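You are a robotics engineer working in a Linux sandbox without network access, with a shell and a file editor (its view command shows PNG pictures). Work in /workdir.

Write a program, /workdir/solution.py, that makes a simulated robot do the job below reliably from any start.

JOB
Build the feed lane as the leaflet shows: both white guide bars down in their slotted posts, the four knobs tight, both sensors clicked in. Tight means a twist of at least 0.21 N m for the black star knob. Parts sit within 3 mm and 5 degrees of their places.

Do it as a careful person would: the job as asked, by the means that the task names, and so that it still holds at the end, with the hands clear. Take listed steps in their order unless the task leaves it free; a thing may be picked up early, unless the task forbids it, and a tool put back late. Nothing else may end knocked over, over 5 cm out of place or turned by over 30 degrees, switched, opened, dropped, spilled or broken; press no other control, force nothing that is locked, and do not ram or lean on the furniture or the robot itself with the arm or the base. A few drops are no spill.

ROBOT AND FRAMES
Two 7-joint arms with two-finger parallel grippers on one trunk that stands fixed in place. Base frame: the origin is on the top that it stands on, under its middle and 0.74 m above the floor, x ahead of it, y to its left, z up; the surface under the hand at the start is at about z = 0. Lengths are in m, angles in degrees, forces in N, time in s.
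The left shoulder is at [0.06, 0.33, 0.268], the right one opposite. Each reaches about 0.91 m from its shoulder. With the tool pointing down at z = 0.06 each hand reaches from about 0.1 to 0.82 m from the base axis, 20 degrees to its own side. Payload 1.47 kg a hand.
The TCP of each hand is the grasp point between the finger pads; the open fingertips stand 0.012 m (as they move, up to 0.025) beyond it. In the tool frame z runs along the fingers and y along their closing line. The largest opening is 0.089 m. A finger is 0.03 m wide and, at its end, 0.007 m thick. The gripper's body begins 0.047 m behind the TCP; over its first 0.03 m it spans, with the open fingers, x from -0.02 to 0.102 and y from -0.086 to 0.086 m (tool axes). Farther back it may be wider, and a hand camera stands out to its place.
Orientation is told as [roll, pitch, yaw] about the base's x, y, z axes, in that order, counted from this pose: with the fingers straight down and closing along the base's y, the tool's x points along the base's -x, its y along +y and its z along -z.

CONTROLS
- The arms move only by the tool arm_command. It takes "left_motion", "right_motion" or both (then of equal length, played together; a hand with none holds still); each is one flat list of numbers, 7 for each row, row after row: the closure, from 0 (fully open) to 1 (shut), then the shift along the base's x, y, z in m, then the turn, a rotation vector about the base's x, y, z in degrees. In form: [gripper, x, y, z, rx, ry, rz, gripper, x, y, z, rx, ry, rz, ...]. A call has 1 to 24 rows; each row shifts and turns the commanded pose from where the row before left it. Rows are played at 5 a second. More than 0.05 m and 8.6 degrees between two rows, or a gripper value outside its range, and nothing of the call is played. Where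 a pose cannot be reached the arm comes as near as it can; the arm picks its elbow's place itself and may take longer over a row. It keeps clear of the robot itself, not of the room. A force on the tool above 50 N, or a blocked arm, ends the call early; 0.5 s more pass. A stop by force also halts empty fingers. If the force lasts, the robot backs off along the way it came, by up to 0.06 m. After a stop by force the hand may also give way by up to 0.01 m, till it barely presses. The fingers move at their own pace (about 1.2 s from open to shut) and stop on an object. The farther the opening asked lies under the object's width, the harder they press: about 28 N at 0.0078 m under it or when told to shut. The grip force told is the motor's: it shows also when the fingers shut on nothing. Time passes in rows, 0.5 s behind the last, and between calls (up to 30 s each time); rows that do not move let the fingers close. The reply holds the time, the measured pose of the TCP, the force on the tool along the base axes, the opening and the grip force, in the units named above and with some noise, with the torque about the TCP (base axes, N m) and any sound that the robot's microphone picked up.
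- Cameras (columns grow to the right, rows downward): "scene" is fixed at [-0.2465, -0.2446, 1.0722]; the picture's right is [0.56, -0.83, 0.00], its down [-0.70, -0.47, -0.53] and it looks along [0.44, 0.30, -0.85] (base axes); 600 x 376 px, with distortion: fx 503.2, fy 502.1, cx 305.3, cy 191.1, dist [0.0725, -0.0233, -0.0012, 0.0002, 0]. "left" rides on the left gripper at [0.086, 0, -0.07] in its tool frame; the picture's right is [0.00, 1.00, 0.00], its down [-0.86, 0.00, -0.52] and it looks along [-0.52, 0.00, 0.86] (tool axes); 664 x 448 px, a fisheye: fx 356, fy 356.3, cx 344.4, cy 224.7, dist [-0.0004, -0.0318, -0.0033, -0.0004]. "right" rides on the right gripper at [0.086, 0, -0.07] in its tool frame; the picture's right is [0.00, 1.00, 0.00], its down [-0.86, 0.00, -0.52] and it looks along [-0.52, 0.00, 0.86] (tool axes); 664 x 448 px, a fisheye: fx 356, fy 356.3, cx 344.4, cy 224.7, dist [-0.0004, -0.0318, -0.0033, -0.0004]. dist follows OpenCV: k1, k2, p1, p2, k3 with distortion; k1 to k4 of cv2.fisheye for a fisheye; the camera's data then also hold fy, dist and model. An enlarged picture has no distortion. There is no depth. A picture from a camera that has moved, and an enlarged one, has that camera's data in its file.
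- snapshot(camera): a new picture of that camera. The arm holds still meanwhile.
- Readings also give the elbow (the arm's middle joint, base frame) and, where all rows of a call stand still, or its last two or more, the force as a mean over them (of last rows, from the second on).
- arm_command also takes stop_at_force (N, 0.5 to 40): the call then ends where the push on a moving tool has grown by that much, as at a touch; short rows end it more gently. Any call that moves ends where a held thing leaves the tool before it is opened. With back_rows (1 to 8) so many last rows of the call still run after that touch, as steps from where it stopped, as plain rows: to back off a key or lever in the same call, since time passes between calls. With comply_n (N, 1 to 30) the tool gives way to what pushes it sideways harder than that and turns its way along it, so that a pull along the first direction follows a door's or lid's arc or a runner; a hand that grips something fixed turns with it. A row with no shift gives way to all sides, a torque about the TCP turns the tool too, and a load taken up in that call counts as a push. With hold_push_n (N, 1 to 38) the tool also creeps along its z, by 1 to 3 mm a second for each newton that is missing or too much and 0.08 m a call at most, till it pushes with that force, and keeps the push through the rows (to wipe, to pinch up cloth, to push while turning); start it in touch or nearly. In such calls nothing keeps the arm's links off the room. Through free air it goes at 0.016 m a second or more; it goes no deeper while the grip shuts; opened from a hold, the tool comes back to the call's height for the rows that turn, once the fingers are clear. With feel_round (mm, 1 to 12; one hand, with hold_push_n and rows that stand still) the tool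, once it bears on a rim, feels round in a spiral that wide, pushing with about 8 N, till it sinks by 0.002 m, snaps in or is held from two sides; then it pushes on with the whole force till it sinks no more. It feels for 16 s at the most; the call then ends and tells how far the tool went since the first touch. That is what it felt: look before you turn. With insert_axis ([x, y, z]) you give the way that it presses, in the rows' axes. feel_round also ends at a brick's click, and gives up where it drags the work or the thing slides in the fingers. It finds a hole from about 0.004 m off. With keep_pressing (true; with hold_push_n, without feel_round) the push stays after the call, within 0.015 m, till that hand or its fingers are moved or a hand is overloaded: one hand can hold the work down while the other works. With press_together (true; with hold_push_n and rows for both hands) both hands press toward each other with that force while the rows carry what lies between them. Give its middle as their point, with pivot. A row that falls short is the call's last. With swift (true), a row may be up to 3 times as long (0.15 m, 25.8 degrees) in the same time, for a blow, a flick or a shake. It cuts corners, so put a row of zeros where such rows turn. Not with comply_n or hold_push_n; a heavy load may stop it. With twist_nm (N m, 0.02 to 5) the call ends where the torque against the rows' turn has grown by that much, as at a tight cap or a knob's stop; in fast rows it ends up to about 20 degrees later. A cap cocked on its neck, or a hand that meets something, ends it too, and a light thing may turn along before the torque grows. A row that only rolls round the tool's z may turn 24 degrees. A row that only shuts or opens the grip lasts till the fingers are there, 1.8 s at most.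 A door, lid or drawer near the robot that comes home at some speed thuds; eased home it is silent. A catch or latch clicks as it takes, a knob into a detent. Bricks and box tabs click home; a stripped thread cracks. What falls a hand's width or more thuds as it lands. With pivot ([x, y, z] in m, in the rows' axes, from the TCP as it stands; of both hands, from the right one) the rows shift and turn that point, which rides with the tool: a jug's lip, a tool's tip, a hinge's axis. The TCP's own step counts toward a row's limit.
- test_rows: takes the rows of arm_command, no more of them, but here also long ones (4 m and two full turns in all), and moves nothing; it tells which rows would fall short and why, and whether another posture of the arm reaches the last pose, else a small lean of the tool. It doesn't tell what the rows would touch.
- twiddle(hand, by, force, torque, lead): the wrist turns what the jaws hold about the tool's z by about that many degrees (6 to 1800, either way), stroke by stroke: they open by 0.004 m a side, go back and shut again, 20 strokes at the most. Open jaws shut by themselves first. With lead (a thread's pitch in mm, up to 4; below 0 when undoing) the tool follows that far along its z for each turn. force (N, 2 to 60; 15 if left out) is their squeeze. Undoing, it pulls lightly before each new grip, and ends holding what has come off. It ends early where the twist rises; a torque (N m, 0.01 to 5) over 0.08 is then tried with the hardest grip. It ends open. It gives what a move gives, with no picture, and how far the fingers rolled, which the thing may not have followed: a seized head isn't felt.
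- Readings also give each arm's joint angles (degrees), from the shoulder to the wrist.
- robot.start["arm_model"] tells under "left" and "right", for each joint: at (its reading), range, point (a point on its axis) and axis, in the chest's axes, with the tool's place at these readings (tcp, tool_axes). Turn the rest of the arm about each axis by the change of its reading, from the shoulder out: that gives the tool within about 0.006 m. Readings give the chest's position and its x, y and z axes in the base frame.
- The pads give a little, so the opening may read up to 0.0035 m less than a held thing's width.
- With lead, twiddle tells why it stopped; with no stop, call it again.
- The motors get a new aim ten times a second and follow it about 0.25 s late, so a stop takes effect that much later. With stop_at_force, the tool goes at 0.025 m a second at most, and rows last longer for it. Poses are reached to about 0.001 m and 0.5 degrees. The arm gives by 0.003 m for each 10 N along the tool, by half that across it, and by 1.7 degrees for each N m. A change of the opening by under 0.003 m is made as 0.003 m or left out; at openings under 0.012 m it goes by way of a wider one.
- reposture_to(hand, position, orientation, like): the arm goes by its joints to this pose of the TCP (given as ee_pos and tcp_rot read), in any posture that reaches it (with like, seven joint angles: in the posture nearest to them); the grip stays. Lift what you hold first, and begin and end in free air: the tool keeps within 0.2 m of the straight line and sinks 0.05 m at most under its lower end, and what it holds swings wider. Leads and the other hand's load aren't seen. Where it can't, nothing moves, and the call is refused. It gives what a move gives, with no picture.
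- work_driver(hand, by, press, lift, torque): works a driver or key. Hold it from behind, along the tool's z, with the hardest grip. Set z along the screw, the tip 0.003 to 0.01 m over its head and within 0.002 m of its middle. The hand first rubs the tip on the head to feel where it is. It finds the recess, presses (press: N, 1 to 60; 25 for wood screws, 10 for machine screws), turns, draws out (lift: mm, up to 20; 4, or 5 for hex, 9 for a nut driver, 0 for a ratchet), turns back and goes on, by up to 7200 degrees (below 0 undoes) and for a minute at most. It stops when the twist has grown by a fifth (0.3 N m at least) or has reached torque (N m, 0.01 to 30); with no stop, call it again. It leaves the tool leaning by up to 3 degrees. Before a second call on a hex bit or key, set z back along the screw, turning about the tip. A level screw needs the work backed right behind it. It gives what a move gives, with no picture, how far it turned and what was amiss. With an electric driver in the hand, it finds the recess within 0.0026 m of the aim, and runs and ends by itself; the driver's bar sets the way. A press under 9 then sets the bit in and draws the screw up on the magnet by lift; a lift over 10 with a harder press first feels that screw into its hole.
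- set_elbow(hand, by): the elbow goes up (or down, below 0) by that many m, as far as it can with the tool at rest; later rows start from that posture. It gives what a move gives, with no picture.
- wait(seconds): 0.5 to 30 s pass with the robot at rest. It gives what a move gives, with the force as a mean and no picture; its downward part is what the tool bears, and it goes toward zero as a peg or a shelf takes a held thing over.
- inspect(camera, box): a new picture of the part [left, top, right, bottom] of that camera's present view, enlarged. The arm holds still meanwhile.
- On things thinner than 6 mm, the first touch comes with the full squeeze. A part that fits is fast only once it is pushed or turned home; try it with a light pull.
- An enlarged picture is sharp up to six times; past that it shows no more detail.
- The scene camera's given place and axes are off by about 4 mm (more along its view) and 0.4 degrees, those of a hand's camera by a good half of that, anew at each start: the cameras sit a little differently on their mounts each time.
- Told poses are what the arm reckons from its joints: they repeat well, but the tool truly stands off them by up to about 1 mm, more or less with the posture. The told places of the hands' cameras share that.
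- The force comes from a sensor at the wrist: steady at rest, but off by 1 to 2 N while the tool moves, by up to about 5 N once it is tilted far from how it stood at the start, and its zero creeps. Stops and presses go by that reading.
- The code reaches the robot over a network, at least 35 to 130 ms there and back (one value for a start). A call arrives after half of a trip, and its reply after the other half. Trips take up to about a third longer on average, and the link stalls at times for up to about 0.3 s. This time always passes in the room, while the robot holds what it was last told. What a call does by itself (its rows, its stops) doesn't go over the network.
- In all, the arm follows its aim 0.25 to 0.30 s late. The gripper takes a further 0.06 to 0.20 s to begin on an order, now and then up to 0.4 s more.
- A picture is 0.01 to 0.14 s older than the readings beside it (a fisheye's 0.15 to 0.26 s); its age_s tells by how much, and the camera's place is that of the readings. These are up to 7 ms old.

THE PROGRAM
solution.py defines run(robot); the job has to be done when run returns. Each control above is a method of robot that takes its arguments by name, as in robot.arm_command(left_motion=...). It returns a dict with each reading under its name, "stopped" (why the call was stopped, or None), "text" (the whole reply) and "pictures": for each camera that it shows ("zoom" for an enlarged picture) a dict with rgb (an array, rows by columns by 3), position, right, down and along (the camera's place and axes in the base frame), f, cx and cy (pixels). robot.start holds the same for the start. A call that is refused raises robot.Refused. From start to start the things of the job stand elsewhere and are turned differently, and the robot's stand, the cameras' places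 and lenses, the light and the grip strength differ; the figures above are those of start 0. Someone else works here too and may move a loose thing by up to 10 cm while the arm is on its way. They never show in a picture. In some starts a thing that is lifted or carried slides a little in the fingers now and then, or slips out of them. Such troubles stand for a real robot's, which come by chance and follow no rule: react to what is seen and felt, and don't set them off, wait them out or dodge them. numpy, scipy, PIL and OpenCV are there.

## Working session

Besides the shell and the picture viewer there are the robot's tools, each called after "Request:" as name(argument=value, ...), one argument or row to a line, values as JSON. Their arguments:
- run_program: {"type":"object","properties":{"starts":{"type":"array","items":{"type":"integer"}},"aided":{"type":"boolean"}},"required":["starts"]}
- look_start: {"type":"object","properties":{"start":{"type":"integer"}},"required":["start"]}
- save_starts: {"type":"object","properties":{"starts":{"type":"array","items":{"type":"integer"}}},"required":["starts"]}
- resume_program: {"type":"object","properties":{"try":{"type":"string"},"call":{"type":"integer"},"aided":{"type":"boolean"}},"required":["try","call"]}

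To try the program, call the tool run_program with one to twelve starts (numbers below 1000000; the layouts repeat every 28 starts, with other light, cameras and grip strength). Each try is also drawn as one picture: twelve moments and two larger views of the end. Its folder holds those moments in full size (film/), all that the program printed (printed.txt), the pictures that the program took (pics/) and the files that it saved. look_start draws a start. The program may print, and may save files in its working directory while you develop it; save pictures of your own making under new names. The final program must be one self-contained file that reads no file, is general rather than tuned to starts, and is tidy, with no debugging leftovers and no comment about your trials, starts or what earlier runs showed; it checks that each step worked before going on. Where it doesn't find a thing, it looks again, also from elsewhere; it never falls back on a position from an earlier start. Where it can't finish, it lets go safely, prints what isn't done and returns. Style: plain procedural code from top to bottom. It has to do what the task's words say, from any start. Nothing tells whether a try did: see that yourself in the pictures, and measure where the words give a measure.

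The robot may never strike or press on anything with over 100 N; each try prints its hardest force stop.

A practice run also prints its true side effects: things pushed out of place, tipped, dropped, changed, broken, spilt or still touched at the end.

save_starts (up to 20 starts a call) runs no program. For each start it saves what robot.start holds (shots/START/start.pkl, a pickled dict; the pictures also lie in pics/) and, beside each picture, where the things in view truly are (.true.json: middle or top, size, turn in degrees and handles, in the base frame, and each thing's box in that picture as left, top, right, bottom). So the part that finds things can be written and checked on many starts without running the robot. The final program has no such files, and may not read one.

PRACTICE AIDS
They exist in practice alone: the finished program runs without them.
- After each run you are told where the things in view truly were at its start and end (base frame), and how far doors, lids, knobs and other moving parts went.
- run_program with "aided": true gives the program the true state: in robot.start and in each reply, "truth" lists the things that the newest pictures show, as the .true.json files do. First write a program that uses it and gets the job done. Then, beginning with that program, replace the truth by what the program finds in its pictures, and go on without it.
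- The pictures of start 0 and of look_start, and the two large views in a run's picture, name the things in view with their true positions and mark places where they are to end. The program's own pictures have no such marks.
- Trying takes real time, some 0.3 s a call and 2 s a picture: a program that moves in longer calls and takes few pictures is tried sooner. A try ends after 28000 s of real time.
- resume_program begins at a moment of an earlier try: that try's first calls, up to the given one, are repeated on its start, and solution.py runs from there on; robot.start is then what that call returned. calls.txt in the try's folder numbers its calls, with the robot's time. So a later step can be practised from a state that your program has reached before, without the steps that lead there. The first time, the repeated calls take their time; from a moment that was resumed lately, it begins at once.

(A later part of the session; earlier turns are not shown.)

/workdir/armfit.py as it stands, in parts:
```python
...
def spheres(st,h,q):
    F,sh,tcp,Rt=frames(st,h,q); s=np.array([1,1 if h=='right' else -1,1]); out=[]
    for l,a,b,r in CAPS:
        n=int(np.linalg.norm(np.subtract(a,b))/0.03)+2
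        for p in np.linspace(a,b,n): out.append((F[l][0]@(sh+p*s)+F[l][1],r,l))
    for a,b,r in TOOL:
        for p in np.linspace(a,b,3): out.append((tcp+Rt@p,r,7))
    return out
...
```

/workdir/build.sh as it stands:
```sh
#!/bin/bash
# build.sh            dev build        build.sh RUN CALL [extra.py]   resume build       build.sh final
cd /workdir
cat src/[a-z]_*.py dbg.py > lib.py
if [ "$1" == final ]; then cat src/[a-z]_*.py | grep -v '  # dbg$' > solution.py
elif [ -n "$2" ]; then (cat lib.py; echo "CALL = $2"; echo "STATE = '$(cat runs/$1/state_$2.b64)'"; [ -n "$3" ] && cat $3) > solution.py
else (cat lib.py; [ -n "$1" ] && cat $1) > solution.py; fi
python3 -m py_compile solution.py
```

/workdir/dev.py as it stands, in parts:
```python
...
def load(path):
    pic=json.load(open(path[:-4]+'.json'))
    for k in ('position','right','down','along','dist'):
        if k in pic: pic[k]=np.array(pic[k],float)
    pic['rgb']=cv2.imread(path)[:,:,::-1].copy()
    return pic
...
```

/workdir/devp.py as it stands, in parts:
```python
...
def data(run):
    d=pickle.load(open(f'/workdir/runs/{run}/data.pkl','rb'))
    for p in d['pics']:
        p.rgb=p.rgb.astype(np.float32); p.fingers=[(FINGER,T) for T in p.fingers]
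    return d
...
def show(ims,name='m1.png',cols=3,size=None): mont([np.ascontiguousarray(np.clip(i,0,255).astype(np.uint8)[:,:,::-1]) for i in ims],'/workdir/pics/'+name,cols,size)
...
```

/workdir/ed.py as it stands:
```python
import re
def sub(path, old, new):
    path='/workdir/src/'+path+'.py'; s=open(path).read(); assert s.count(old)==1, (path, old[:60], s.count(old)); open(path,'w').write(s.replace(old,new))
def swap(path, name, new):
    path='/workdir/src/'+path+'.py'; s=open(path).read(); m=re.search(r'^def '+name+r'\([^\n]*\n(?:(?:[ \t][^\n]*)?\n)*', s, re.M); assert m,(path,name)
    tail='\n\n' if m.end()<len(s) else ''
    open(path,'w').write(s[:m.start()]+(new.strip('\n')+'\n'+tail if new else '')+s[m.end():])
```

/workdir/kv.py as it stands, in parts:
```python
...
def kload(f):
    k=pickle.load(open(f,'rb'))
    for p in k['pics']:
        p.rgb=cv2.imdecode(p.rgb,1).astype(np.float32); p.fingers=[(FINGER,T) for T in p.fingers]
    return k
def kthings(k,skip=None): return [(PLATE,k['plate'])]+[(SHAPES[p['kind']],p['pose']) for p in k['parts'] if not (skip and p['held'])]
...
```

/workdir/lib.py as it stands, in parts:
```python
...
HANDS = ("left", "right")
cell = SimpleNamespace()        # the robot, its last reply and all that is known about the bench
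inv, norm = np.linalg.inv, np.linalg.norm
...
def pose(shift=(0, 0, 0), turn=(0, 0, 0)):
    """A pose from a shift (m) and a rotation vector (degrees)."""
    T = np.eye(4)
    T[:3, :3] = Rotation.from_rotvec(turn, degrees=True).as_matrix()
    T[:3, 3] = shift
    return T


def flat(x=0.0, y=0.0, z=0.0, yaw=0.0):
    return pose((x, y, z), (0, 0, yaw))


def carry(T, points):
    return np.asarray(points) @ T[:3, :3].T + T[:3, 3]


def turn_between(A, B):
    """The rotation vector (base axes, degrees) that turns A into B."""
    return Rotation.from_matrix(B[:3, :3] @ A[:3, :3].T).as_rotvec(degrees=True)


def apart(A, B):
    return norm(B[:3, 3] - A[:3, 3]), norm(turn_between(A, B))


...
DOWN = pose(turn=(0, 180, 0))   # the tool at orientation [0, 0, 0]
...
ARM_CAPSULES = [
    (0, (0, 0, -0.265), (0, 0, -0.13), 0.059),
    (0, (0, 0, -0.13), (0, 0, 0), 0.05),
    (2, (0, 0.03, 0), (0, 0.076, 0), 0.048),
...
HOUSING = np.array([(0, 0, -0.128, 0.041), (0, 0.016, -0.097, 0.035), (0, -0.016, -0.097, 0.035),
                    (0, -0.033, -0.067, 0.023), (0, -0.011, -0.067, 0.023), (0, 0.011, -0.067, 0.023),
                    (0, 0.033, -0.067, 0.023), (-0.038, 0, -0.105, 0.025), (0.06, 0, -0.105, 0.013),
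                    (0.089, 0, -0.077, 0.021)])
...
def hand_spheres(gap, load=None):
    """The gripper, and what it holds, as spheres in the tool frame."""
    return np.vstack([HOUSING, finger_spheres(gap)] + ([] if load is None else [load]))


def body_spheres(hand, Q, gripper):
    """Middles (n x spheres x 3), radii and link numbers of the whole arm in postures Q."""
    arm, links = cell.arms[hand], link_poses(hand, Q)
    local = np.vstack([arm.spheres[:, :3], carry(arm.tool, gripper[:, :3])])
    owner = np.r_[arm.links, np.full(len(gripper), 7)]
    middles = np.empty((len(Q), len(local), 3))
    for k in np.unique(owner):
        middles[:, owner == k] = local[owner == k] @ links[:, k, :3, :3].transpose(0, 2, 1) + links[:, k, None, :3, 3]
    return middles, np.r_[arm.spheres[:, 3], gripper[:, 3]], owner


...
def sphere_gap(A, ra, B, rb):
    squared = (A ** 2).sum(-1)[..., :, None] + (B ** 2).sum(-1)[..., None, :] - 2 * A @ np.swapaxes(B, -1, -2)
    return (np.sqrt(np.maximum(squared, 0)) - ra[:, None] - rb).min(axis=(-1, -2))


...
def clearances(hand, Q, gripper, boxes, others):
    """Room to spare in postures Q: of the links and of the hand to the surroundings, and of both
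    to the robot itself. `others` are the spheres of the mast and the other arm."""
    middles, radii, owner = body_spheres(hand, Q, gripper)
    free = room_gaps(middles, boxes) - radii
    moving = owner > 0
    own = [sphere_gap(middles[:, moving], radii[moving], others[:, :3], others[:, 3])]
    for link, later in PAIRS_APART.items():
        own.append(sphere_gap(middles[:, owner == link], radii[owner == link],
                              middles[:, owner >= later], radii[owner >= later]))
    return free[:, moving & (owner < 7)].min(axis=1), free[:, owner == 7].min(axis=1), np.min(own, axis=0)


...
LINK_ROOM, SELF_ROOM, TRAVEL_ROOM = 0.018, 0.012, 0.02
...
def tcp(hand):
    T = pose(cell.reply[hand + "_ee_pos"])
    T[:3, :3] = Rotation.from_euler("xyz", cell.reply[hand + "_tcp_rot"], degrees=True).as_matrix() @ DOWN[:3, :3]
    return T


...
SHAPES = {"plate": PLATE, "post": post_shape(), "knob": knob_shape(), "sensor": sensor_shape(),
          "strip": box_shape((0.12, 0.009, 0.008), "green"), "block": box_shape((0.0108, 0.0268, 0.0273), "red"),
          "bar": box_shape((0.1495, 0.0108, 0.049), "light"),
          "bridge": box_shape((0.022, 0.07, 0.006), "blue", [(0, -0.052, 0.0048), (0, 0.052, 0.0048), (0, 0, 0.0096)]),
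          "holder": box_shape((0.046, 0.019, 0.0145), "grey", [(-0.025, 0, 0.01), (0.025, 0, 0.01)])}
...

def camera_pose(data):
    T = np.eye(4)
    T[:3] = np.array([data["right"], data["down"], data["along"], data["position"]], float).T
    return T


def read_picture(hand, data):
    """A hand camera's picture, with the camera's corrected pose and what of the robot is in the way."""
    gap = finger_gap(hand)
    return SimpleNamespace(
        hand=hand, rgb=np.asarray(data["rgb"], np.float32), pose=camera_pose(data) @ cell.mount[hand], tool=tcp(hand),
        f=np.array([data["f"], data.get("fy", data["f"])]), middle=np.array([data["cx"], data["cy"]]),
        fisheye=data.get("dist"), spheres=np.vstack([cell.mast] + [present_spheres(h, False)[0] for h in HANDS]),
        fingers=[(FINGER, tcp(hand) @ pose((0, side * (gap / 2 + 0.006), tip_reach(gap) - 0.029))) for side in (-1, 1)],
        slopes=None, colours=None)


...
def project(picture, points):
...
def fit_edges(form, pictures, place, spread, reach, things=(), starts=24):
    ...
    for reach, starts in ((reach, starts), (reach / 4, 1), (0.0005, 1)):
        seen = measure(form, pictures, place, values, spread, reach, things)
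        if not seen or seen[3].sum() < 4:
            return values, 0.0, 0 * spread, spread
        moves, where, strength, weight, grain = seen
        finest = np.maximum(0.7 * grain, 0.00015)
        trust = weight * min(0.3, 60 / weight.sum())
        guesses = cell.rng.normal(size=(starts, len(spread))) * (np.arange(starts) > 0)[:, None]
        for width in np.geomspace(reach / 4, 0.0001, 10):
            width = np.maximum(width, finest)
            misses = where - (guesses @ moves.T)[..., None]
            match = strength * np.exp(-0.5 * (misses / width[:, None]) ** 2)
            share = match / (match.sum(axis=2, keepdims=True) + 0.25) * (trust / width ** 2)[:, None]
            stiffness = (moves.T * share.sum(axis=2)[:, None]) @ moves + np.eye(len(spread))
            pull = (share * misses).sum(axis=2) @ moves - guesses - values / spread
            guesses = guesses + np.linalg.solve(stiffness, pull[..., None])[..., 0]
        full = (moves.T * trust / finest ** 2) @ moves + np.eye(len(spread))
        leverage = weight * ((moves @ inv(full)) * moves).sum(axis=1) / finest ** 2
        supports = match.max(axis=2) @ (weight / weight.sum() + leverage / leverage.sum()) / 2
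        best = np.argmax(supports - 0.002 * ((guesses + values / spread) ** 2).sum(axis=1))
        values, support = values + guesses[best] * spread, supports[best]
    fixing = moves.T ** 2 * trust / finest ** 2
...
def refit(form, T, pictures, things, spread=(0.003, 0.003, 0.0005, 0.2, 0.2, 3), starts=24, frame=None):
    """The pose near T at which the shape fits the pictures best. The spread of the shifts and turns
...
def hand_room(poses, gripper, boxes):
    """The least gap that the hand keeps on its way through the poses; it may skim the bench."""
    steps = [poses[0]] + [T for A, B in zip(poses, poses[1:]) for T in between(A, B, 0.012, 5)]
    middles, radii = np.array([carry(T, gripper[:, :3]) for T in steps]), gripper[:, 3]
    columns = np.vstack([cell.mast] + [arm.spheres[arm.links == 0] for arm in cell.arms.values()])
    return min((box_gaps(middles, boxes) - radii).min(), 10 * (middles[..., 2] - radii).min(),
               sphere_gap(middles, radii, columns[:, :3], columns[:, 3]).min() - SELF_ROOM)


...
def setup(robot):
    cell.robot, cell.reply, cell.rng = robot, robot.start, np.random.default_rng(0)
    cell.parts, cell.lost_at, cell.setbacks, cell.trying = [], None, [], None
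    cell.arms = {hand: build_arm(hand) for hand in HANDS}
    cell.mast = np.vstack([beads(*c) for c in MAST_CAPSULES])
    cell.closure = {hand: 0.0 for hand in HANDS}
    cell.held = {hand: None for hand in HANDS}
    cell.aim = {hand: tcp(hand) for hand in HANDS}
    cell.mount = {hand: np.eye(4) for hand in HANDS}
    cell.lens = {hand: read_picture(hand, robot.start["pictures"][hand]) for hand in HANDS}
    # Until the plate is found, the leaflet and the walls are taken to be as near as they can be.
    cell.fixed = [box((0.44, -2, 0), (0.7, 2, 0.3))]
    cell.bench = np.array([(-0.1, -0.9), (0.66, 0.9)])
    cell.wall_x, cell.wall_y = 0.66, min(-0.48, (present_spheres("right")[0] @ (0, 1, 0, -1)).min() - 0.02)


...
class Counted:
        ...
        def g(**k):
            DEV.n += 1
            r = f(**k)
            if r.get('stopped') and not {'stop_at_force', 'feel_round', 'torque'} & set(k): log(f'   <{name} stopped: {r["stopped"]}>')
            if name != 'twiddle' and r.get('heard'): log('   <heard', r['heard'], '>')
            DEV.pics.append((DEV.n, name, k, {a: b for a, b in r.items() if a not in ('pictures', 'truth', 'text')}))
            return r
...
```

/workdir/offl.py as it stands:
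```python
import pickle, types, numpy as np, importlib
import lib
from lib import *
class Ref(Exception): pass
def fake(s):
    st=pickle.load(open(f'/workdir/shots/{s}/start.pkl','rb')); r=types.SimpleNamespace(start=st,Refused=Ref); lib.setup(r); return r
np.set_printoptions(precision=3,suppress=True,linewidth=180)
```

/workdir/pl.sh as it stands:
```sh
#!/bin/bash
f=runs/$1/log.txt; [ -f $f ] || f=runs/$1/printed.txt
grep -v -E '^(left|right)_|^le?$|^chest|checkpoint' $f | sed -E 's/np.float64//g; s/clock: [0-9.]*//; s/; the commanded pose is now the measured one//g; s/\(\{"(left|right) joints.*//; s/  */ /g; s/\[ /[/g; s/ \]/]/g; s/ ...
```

```bash
cd /workdir && ./build.sh && cp lib.py lib_old.py && python3 - <<'E'
from ed import *
sub('e_see','''        for width in np.geomspace(reach / 4, 0.0001, 10):
            width = np.maximum(width, finest)
            misses = where - (guesses @ moves.T)[..., None]
            match = strength * np.exp(-0.5 * (misses / width[:, None]) ** 2)
            share = match / (match.sum(axis=2, keepdims=True) + 0.25) * (trust / width ** 2)[:, None]
''','''        for widths in np.geomspace(reach / 4 / (1 + 2 * (np.arange(starts) % 3)), 0.0001, 10):
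            width = np.maximum(widths[:, None], finest)[..., None]
            misses = where - (guesses @ moves.T)[..., None]
            match = strength * np.exp(-0.5 * (misses / width) ** 2)
            share = match / (match.sum(axis=2, keepdims=True) + 0.25) * trust[:, None] / width ** 2
''')
E
./build.sh; cat > t26.py <<'E'
from kv import *
import lib_old, collections
fake(0); lib_old.cell.rng=np.random.default_rng(0)
res=collections.defaultdict(list)
files=sorted(glob.glob(sys.argv[1]))
for f in files:
    k=kload(f); held=[p for p in k['parts'] if p['held']][0]
    if len(sys.argv)>2 and held['kind'] not in sys.argv[2:]: continue
    tool=k['pics'][0].tool; things=kthings(k,True); kind=held['kind']; lw=0.02 if kind=='bar' else 1
    out=[]
    for L in (lib_old,lib):
        fits=[L.refit(SHAPES[kind],held['pose'],k['pics'],things,(lw*s,0.0005,s,0.3,t,0.3),n,tool) for s,t,n in ((0.001,1,24),(0.005,6,100))]
        fit=fits[1] if fits[1].support>fits[0].support+0.05 else fits[0]
        ch=inv(tool)@fit.pose@inv(held['pose'])@tool
        out.append((fit.support,ch[:3,3]*1000,turn_between(np.eye(4),ch),fit.pose))
    d=apart(out[0][3],out[1][3])
    res[kind].append((out[0][0],out[1][0]))
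    if d[0]>0.0008 or d[1]>1: print(f[5:-9],kind,*[f'{o[0]:.2f} {o[1].round(1)} {o[2][1]:.1f} |' for o in out])
for kind,v in res.items(): print(kind,len(v),np.mean(v,axis=0))
E
(OMP_NUM_THREADS=1 python3 t26.py 'runs/018_start[1257]/k_*_grip.pkl' > o1.txt &  OMP_NUM_THREADS=1 python3 t26.py 'runs/018_start3[17]/k_*_grip.pkl' > o2.txt; wait); cat o1.txt o2.txt
```

```text
018_start1/k_0742 sensor 0.43 [-0.5 -0.7  2.4] -0.1 | 0.46 [-10.5  -0.9   9.6] 3.0 |
018_start5/k_0272 post 0.33 [-0.6 -1.2 -0.6] -0.1 | 0.27 [-1.7  0.2  0.1] 0.2 |
strip 8 [0.573 0.574]
block 6 [0.615 0.615]
post 16 [0.524 0.52 ]
bar 9 [0.714 0.714]
bridge 8 [0.667 0.667]
knob 20 [0.503 0.502]
sensor 14 [0.552 0.554]
018_start37/k_0136 strip 0.56 [ 0.2 -1.6  0.9] 1.3 | 0.62 [-1.3 -1.6  1.4] 2.1 |
018_start37/k_0195 block 0.34 [ 0.2 -0.6  0.7] -1.2 | 0.44 [ 3.6 -0.6  0.2] -4.4 |
018_start37/k_0367 bar 0.51 [-0.  -1.7 -1.8] 1.8 | 0.73 [-0.  -2.1  0.8] -0.4 |
018_start37/k_0445 bar 0.48 [-0.   0.4 -3.3] -5.7 | 0.65 [-0.   0.4 -4.4] -21.5 |
018_start37/k_0471 bar 0.58 [ 0.  -0.4 -2.8] -2.4 | 0.52 [ 0.  -0.4 -2. ] -1.7 |
018_start37/k_0523 bar 0.51 [-0.   0.2  0.7] 1.6 | 0.52 [-0.   0.1  1.6] 0.3 |
018_start37/k_1019 sensor 0.43 [ 0.5 -0.4 -1.4] 4.7 | 0.38 [ 0.7 -1.2 -0.7] 1.0 |
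strip 4 [0.583 0.597]
block 5 [0.619 0.64 ]
post 8 [0.537 0.537]
bar 13 [0.62  0.646]
bridge 6 [0.649 0.649]
knob 10 [0.509 0.509]
sensor 12 [0.498 0.494]
```

```bash
cd /workdir && for r in runs/01[78]_start*; do echo "${r#runs/} $(W=200 ./pl.sh ${r#runs/} | grep mount | sed -E 's/.*mount (l|r)[a-z]* (\[[^]]*\]) \[[^]]*\] (.)/\1\2\3/' | tr '\n' ' ') $(W=200 ./pl.sh ${r#runs/} | awk '/plan |relay /{h=substr($5,1,1);k=$4} /in hand/{ if(k=="bar"||k=="post") printf "%s%s:%.1f ", substr(k,1,1),h,$6}' | cut -c1-100)"; done; python3 kv.py 018_start1 742:1 >/dev/null; cp pics/m1.png pics/m2.png; python3 kv.py 018_start37 195:1 >/dev/null; python3 - <<'E'
import cv2,numpy as np
a,b=cv2.imread('pics/m2.png'),cv2.imread('pics/m1.png'); cv2.imwrite('pics/m1.png',np.hstack([a[:664,:664],b[:664,:664]]))
E
```

```text
017_start0 l[-.585 -.277 -1.315]4 r[.31 1.11 -2.47]4  pr:-0.3 pr:1.2 pr:-0.6 pl:-1.4 pl:1.3 pl:0.6 pl:0.2 pl:-1.1 pl:-0.1 br:-0.5 bl:1.3 
017_start10 l[.95 2.95 -4.72]4 r[1.71 -.65 -.64]4  pr:0.3 pl:1.2 pl:1.2 pl:-1.1 br:-0.1 bl:1.2 
017_start3 l[1.66 1.01 6.41]4 r[.47 2.68 -4.23]4  pl:-0.8 pl:0.4 pl:-0.7 pl:-0.0 pl:-0.2 pl:-0.1 pl:0.3 bl:-1.4 bl:-0.8 
017_start4  
017_start8 l[.36 .99 -1.57]4 r[-2.79 .43 .34]4  pr:0.2 pr:0.0 pr:0.4 pl:-0.4 br:-0.8 bl:-0.5 
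017_start9 l[-.52 1.25 5.71]4 r[1.24 2.15 .75]4  
018_start1 l[-2.18 1.19 .81]4 r[-.24 .24 1.96]4  pr:-0.0 pr:-0.8 pr:0.2 pl:0.3 br:-1.1 br:-1.1 
018_start11 l[1.52 2.56 -2.99]4 r[-1.04 .21 -1.6]4  pr:0.1 pr:-0.7 pr:0.7 pl:-1.5 br:-1.3 br:0.7 
018_start12 l[-.46 .12 -1.74]4 r[-.56 -1.67 -3.22]4  
018_start13 l[-.01 3.53 -1.16]4 r[-1.31 2.22 -1.45]4  pr:-0.0 pr:-0.7 pr:-0.5 pr:0.8 pl:-0.7 br:-0.2 br:0.4 
018_start2 l[-.26 1.01 -4.87]4 r[.84 2.17 -2.14]4  pr:-0.3 pr:-1.1 pl:1.0 pl:-1.3 br:-1.1 br:-1.7 
018_start28 l[.27 -.17 -2.53]4 r[-1.57 -.27 3.29]4  pr:0.4 pr:0.2 pr:0.0 pl:0.4 pl:-1.4 bl:-0.7 bl:-0.1 
018_start31 l[.47 3.02 -1.94]4 r[.19 1.69 -.21]4  pl:-0.6 pl:-0.2 pl:-0.4 pl:0.4 bl:-0.4 bl:0.5 
018_start37 l[-.71 .07 1.6]4 r[-2.93 -.32 -2.69]4  pr:0.0 pr:0.0 pl:-1.3 pl:-1.4 br:-1.7 br:-0.2 br:-0.3 br:0.8 br:-0.4 br:-0.1 br:0.1 br:0.5 br:-0.1 b
018_start4 l[1.53 -.5 -3.17]4 r[-1.1 2.25 -.08]4  pr:0.5 pr:0.3 pr:-0.2 pl:0.4 pr:0.5 br:-0.7 br:0.3 
018_start5 l[-1.55 -.24 -.9]4 r[.18 -.66 -2.13]4  pr:-0.4 pr:0.6 pl:-1.2 pr:0.1 br:-0.2 bl:-1.1 
018_start6 l[-.27 4.26 .05]4 r[1.15 2.87 1.06]4  
018_start7 l[1.77 1.45 .97]4 r[1.014 1.27 .165]4  pr:0.3 pr:0.4 pr:-0.6 pr:-0.4 br:-0.5 bl:-1.1 bl:0.5 
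```

View /workdir/pics/m1.png

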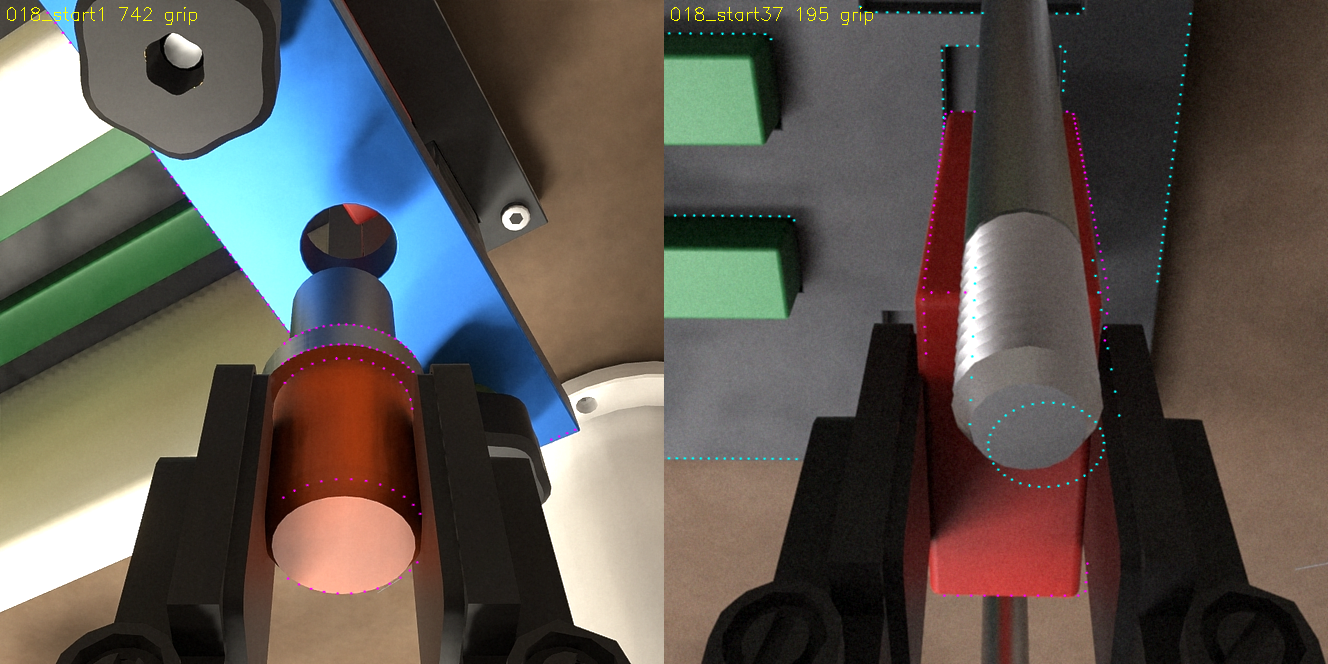

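```bash
cd /workdir && cat > t27.py <<'E'
from kv import *
fake(0); ims=[]
calls={c[0]:c for c in pickle.load(open('runs/018_start37/calls.pkl','rb'))}
for f in sorted(glob.glob('runs/018_start37/k_0[123]*_grip.pkl'))[:9]:
    k=kload(f); p=k['pics'][0]
    if p.hand!='right': continue
    cam=inv(p.tool)@p.pose
    u=project(p,carry(p.tool,[(0,0,0),(0,0,.02)]))
    ch=inv(p.tool)@k['T']
    print(f[-14:],k['kind'],(cam[:3,3]*1000).round(2),u.round(1).ravel(),(ch[:3,3]*1000).round(1))
    im=np.clip(p.rgb[230:448,250:450]*2.2,0,255).astype(np.uint8); im=cv2.resize(im,None,fx=1.6,fy=1.6,interpolation=cv2.INTER_CUBIC)
    x=int((u[0,0]-250+.5)*1.6); cv2.line(im,(x,0),(x,400),(255,0,255),1); ims.append(im)
show(ims,'m1.png',6)
E
python3 t27.py
```

```text
_0103_grip.pkl strip [ 86.87  -2.01 -72.03] [349.4 343.7 348.6 300.3] [-39.4  -0.   25.5]
_0168_grip.pkl block [ 87.04  -2.27 -72.07] [350.4 343.9 349.6 300.5] [-4.9 -0.5 24. ]
_0171_grip.pkl block [ 87.13  -2.03 -71.75] [349.7 344.6 348.9 301.1] [-5.1  0.  24.4]
_0195_grip.pkl block [ 86.27  -3.13 -72.23] [353.2 342.1 352.  298.8] [-0.6 -0.4 38.5]
_0224_grip.pkl block [ 88.23  -2.25 -71.73] [350.4 346.6 349.5 303.1] [ 0.  -0.1 40.4]
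_0250_grip.pkl post [ 87.19  -1.84 -72.08] [349.  344.3 348.3 300.9] [ 1.3  0.4 44.9]
_0278_grip.pkl post [ 87.29  -2.05 -72.09] [349.9 344.3 349.1 301. ] [ 1.3 -0.1 46. ]
```

View /workdir/pics/m1.png

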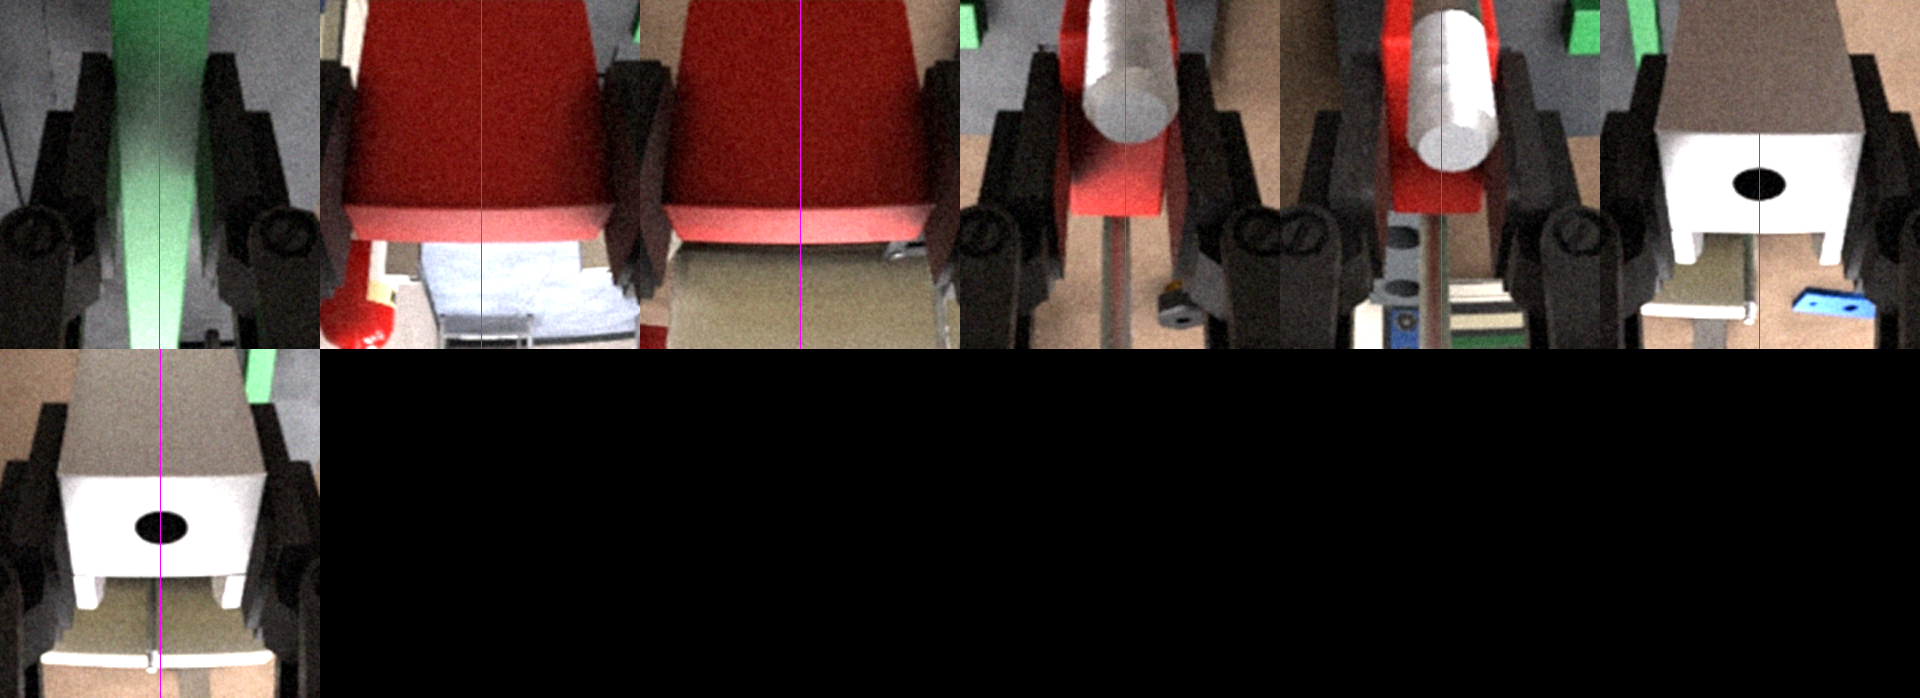

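```bash
cd /workdir && python3 - <<'E'
import pickle,numpy as np
np.set_printoptions(precision=2,suppress=True,linewidth=200)
C=pickle.load(open('runs/018_start37/calls.pkl','rb'))
for n,name,k,r in C:
    if 191<=n<=197 or 222<=n<=225 or 364<=n<=368:
        m=np.array(k.get('right_motion',[0]*7)).reshape(-1,7)
        print(n,name,len(m),(m[:,1:4].sum(0)*1000),m[:,4:].sum(0),r.get('clock'),np.array(r.get('right_ee_pos',[0]))*1000,r.get('right_tcp_rot'), list(r)[:3] if name!='arm_command' else '')
E
python3 - <<'E'
from kv import *
fake(0)
import collections
for f in sorted(glob.glob('runs/018_start37/k_0[123]*_grip.pkl'))[:7]:
    k=kload(f)
    print(f[-14:],[((inv(p.tool)@p.pose)[:3,3]*1000).round(1) for p in k['pics']], [turn_between(k['pics'][0].pose[:,:], p.pose).round(1) for p in k['pics'][:1]])
E
```

```text
191 reposture_to 1 [0 0 0] [0 0 0] 268.3 [ 282.7 -116.2  255.6] [-0.2, 0.1, -179.8] ['stopped', 'clock', 'left_ee_pos']
192 test_rows 4 [  0.    -0.   -40.58] [-0.  0. -0.] None [0] None ['stopped', 'every row is in reach']
193 arm_command 6 [   0.06    0.   -148.94] [-0.  0. -0.] 270.3 [ 282.2 -116.3  106.4] [-0.2, 0.0, -179.7] 
194 snapshot 1 [0 0 0] [0 0 0] None [0] None ['stopped', 'taken']
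195 inspect 1 [0 0 0] [0 0 0] None [0] None ['stopped', '2.48 times; it has an f, cx and cy of its own']
196 arm_command 3 [  0.36   1.15 -15.8 ] [ 0.07 -1.17 -0.24] 272.0 [ 283.  -115.2   90.5] [-0.1, 1.1, 179.8] 
197 arm_command 16 [  0.02   0.   -28.03] [ 0.01 -0.02  0.02] 274.0 [ 283.2 -115.    80.9] [-0.1, 1.1, 179.7] 
222 arm_command 6 [  -0.18   -0.   -148.47] [-0.  0.  0.] 306.2 [ 283.1 -116.4  107.1] [0.1, -0.2, 0.3] 
223 snapshot 1 [0 0 0] [0 0 0] None [0] None ['stopped', 'taken']
224 inspect 1 [0 0 0] [0 0 0] None [0] None ['stopped', '2.48 times; it has an f, cx and cy of its own']
225 arm_command 3 [ -0.19   0.72 -14.69] [-0.55 -0.27 -0.06] 307.9 [ 282.6 -115.3   92.4] [-0.4, -0.3, -0.2] 
364 test_rows 4 [  0.    -0.   -62.28] [-0.  0. -0.] None [0] None ['stopped', 'every row is in reach']
365 arm_command 3 [  0.    -0.77 -49.18] [-0.  0. -0.] 587.5 [230.4  48.1 227.6] [0.0, 0.0, -89.9] 
366 snapshot 1 [0 0 0] [0 0 0] None [0] None ['stopped', 'taken']
367 inspect 1 [0 0 0] [0 0 0] None [0] None ['stopped', '0.99 times; it has an f, cx and cy of its own']
368 arm_command 3 [  1.76  -0.12 -18.8 ] [-1.78  0.1   0.25] 589.1 [232.7  48.  209. ] [-0.1, -1.8, -89.9] 
_0103_grip.pkl [array([ 86.9,  -2. , -72. ]), array([ 86.9,  -2. , -72.1])] [array([0., 0., 0.])]
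_0136_grip.pkl [array([ 84.4,  -2. , -68.7]), array([ 84.4,  -2. , -68.8])] [array([-0.,  0.,  0.])]
_0168_grip.pkl [array([ 87. ,  -2.3, -72.1])] [array([ 0., -0., -0.])]
_0171_grip.pkl [array([ 87.1,  -2. , -71.8]), array([ 87.1,  -1.9, -71.5])] [array([-0., -0., -0.])]
_0195_grip.pkl [array([ 86.3,  -3.1, -72.2]), array([ 86.4,  -3.2, -72.3])] [array([ 0., -0.,  0.])]
_0224_grip.pkl [array([ 88.2,  -2.3, -71.7]), array([ 88.2,  -2.3, -71.5])] [array([ 0., -0., -0.])]
_0250_grip.pkl [array([ 87.2,  -1.8, -72.1]), array([ 87.2,  -1.8, -72.1])] [array([-0., -0.,  0.])]
```

```bash
cd /workdir && cat > t28.py <<'E'
from kv import *
import collections
fake(0)
out=collections.defaultdict(list)
for run in ('018_start37','018_start5','018_start7'):
    calls={c[0]:c for c in pickle.load(open(f'runs/{run}/calls.pkl','rb'))}
    rows=[]
    for f in sorted(glob.glob(f'runs/{run}/k_*_grip.pkl')+glob.glob(f'runs/{run}/k_*_locate.pkl')+glob.glob(f'runs/{run}/k_*_survey.pkl')):
        k=pickle.load(open(f,'rb')); n=int(f.split('k_')[1][:4]); p=k['pics'][0]
        while calls[n][1] in ('snapshot','inspect'): n-=1
        m=np.array(calls[n][2].get(p.hand+'_motion',[0]*7)).reshape(-1,7)
        step=norm(m[:,1:4],axis=1).max()
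        rows.append((p.hand,'still' if step==0 else 'slow' if step<.015 else 'fast',inv(p.tool)@p.pose,p.tool,m[:,1:4].sum(0)))
    for h in HANDS:
        ref=np.median([r[2] for r in rows if r[0]==h and r[1]=='still'],axis=0)
        for r in rows:
            if r[0]==h: out[r[1]].append(np.r_[r[3][:3,:3]@(r[2]-ref)[:3,3]*1000, r[3][:3,:3]@turn_between(ref,r[2])])
for k,v in out.items(): print(k,len(v),'mean',np.mean(v,0),'std',np.std(v,0),'max',np.abs(v).max(0))
E
python3 t28.py
```

```text
still 121 mean [-0.383  0.269  0.015 -0.036  0.005  0.001] std [0.698 0.467 0.176 0.039 0.038 0.034] max [2.201 1.488 0.497 0.126 0.12  0.082]
fast 133 mean [-0.436  0.254  0.002 -0.034 -0.004  0.002] std [0.743 0.592 0.21  0.04  0.043 0.037] max [2.401 1.715 0.744 0.141 0.109 0.155]
slow 9 mean [-1.036  0.518 -0.004 -0.034 -0.007  0.01 ] std [0.22  0.326 0.162 0.036 0.035 0.04 ] max [1.273 1.056 0.34  0.085 0.053 0.103]
```

```bash
cd /workdir && cat > t28.py <<'E'
from kv import *
fake(0)
for run in ('018_start37','018_start5','018_start7','018_start2'):
    rows=[]
    for f in sorted(glob.glob(f'runs/{run}/k_*_grip.pkl')+glob.glob(f'runs/{run}/k_*_locate.pkl')+glob.glob(f'runs/{run}/k_*_survey.pkl')):
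        k=pickle.load(open(f,'rb')); p=k['pics'][0]
        rows.append((p.hand,p.pose[:3,3]-p.tool[:3,3],p.tool))
    for h in HANDS:
        R=[r for r in rows if r[0]==h]
        A=np.vstack([np.c_[r[2][:3,:3],np.eye(3)] for r in R]); b=np.concatenate([r[1] for r in R])*1000
        x=np.linalg.lstsq(A,b,rcond=None)[0]; e=(b-A@x).reshape(-1,3)
        print(run,h,len(R),'tool',x[:3].round(2),'base',x[3:].round(2),'rest',e.std(0).round(2),np.abs(e).max(0).round(2))
E
python3 t28.py; cat start0/pics/000_right.json; python3 - <<'E'
import pickle,numpy as np
s=pickle.load(open('shots/0/start.pkl','rb'))
print([k for k in s if k not in('pictures',)]); print(s['right_ee_pos'],s['right_tcp_rot'])
E
```

```text
018_start37 left 47 tool [ 84.76  -0.66 -68.81] base [-1.45 -0.23 -0.37] rest [0.18 0.15 0.2 ] [0.45 0.35 0.67]
018_start37 right 69 tool [ 87.31  -2.89 -72.61] base [-0.85  0.31 -0.51] rest [0.21 0.21 0.18] [0.48 0.81 0.42]
018_start5 left 26 tool [ 86.27  -1.58 -71.07] base [ 0.46  0.75 -0.43] rest [0.12 0.12 0.14] [0.31 0.27 0.29]
018_start5 right 42 tool [ 87.3    0.15 -71.73] base [ 0.49  0.35 -0.18] rest [0.15 0.15 0.17] [0.36 0.33 0.42]
018_start7 left 14 tool [ 83.94   1.82 -69.95] base [-0.99  0.7  -0.11] rest [0.14 0.18 0.22] [0.41 0.33 0.57]
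018_start7 right 65 tool [ 84.47   1.   -70.79] base [-0.35  0.62 -0.26] rest [0.18 0.16 0.14] [0.42 0.49 0.34]
018_start2 left 26 tool [ 87.33  -0.29 -74.83] base [-1.27 -0.7  -0.38] rest [0.19 0.16 0.17] [0.46 0.48 0.4 ]
018_start2 right 45 tool [ 84.89   0.85 -73.18] base [-0.9  -0.06 -0.28] rest [0.16 0.16 0.17] [0.36 0.44 0.59]
{"position": [0.2327, 0.036, 0.4561], "right": [-0.001, 1.0, -0.0006], "down": [0.8543, 0.0011, 0.5197], "along": [0.5197, -0.0, -0.8543], "f": 356.0, "cx": 344.4, "cy": 224.7, "fy": 356.3, "dist": [-0.0004, -0.0318, -0.0033, -0.0004], "model": "fisheye", "age_s": 0.238}['stopped', 'text', 'clock', 'left_ee_pos', 'left_tcp_rot', 'left_wrist_force', 'left_torque', 'left_finger_gap', 'left_finger_force', 'left_joint angles', 'left_elbow', 'right_ee_pos', 'right_tcp_rot', 'right_wrist_force', 'right_torque', 'right_finger_gap', 'right_finger_force', 'right_joint angles', 'right_elbow', 'chest position', 'chest axes', 'arm_model']
[0.319, 0.0354, 0.3861] [0.0, -0.1, 0.0]
```

```bash
cd /workdir && python3 - <<'E'
from ed import *
# camera tied to the TCP
swap('e_see','camera_pose','''
def camera_pose(hand, data):
    """The camera's pose; its place is reckoned from the TCP, so that seeing and moving share one frame."""
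    T = np.eye(4)
    T[:3] = np.array([data["right"], data["down"], data["along"], carry(tcp(hand), cell.camera_place[hand])]).T
    return T @ cell.mount[hand]
''')
sub('e_see','pose=camera_pose(data) @ cell.mount[hand], tool','pose=camera_pose(hand, data), tool')
sub('i_work','''    cell.mount = {hand: np.eye(4) for hand in HANDS}
''','''    cell.mount = {hand: np.eye(4) for hand in HANDS}
    cell.camera_place = {hand: carry(inv(tcp(hand)), robot.start["pictures"][hand]["position"]) for hand in HANDS}
''')
# guard
sub('b_arm','''def body_spheres(hand''','''def guarded(gripper):
    """The gripper's radii as the robot's guard against touching itself takes them: with thicker fingers."""
    return gripper[:, 3] + 0.01 * (np.arange(len(gripper)) >= len(HOUSING))


def body_spheres(hand''')
sub('b_arm','''    moving = owner > 0
    own =''','''    moving, radii = owner > 0, np.r_[radii[owner < 7], guarded(gripper)]
    own =''')
sub('b_arm','''    (0, (0, 0, -0.265), (0, 0, -0.13), 0.059),
    (0, (0, 0, -0.13), (0, 0, 0), 0.05),''','''    (0, (0, 0, -0.265), (0, 0, -0.11), 0.059),
    (0, (0, 0, -0.11), (0, 0, 0), 0.05),''')
sub('h_plan','sphere_gap(middles, radii, columns[:, :3], columns[:, 3]).min() - SELF_ROOM)','sphere_gap(middles, guarded(gripper), columns[:, :3], columns[:, 3]).min() - SELF_ROOM)')
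E
./build.sh; cat > t29.py <<'E'
from offl import *
import re, collections
fake(4)
L=pickle.load(open('runs/017_start4/col.pkl','rb'))
col=cell.arms['right'].spheres[cell.arms['right'].links==0]
tab=collections.defaultdict(dict)
for h,q,qo,T0,gap,z,yaw,r,r2,t,t2 in L:
    yaw=(yaw+180)%360-180
    T=flat(0.06+r2,-0.33,z,yaw)@DOWN; g=hand_spheres(gap)
    m=re.search(r'row (\d+): ([^;]*);',t2 or t); w=m.group(2) if m else 'ok'
    if 'body' in w: tab[(round(gap,3),z)][round(yaw)]=round(1000*sphere_gap(carry(T,g[:,:3]),guarded(g),col[:,:3],col[:,3]))
for k,v in sorted(tab.items()): print(k,' '.join(f'{y}:{v[y]}' for y in sorted(v)))
E
grep -n "camera_place\|mount" offl.py devp.py | head; sed -i 's/^def fake(s):/def fake(s):/' offl.py; python3 t29.py
```

```text
devp.py:47:    d=data(RUNS[s]); M=pickle.load(open('/workdir/mounts.pkl','rb'))[s]; d['plate']=M['plate']
(0.0, 0.03) -12:12 43:54
(0.0, 0.106) -27:10 -12:9 13:12
(0.0, 0.16) -177:6 -162:6 -147:12 -132:16 -117:10 -102:12 -87:12 -72:13 -57:21 -42:9 -27:4 -12:9 13:5 28:9 43:11 58:14 73:12 88:12 103:12 118:12 133:17 148:7 163:9 178:7
(0.021, 0.03) -12:12 43:54
(0.021, 0.106) -102:13 -87:13 -27:10 -12:9 13:12 88:13 103:13
(0.021, 0.16) -177:6 -162:6 -147:12 -132:13 -117:10 -102:13 -87:11 -72:15 -57:16 -42:9 -27:5 -12:9 13:5 28:9 43:11 58:9 73:14 88:13 103:13 118:13 133:14 148:7 163:9 178:7
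(0.034, 0.03) -12:12 43:54
(0.034, 0.106) -102:12 -87:11 -72:11 -27:10 -12:9 13:12 73:10 88:11 103:13
(0.034, 0.16) -177:6 -162:6 -147:12 -132:10 -117:7 -102:11 -87:11 -72:10 -57:12 -42:9 -27:5 -12:9 13:5 28:9 43:11 58:6 73:11 88:11 103:9 118:11 133:11 148:7 163:9 178:7
(0.046, 0.03) -12:12 43:54
(0.046, 0.106) -102:10 -87:11 -72:10 -27:10 -12:9 13:12 73:9 88:10 103:11 118:8
(0.046, 0.16) -177:6 -162:6 -147:12 -132:7 -117:4 -102:10 -87:8 -72:5 -57:9 -42:9 -27:5 -12:9 13:5 28:9 43:11 58:3 73:7 88:9 103:6 118:7 133:8 148:7 163:9 178:7
(0.07, 0.03) -12:12 43:54
(0.07, 0.106) -117:1 -102:7 -87:7 -72:7 -27:10 -12:9 13:12 73:5 88:7 103:8 118:4
(0.07, 0.16) -177:6 -162:6 -147:12 -132:1 -117:0 -102:4 -87:3 -72:-2 -57:2 -42:9 -27:5 -12:9 13:5 28:9 43:11 58:-2 73:3 88:3 103:1 118:-1 133:3 148:7 163:9 178:7
```

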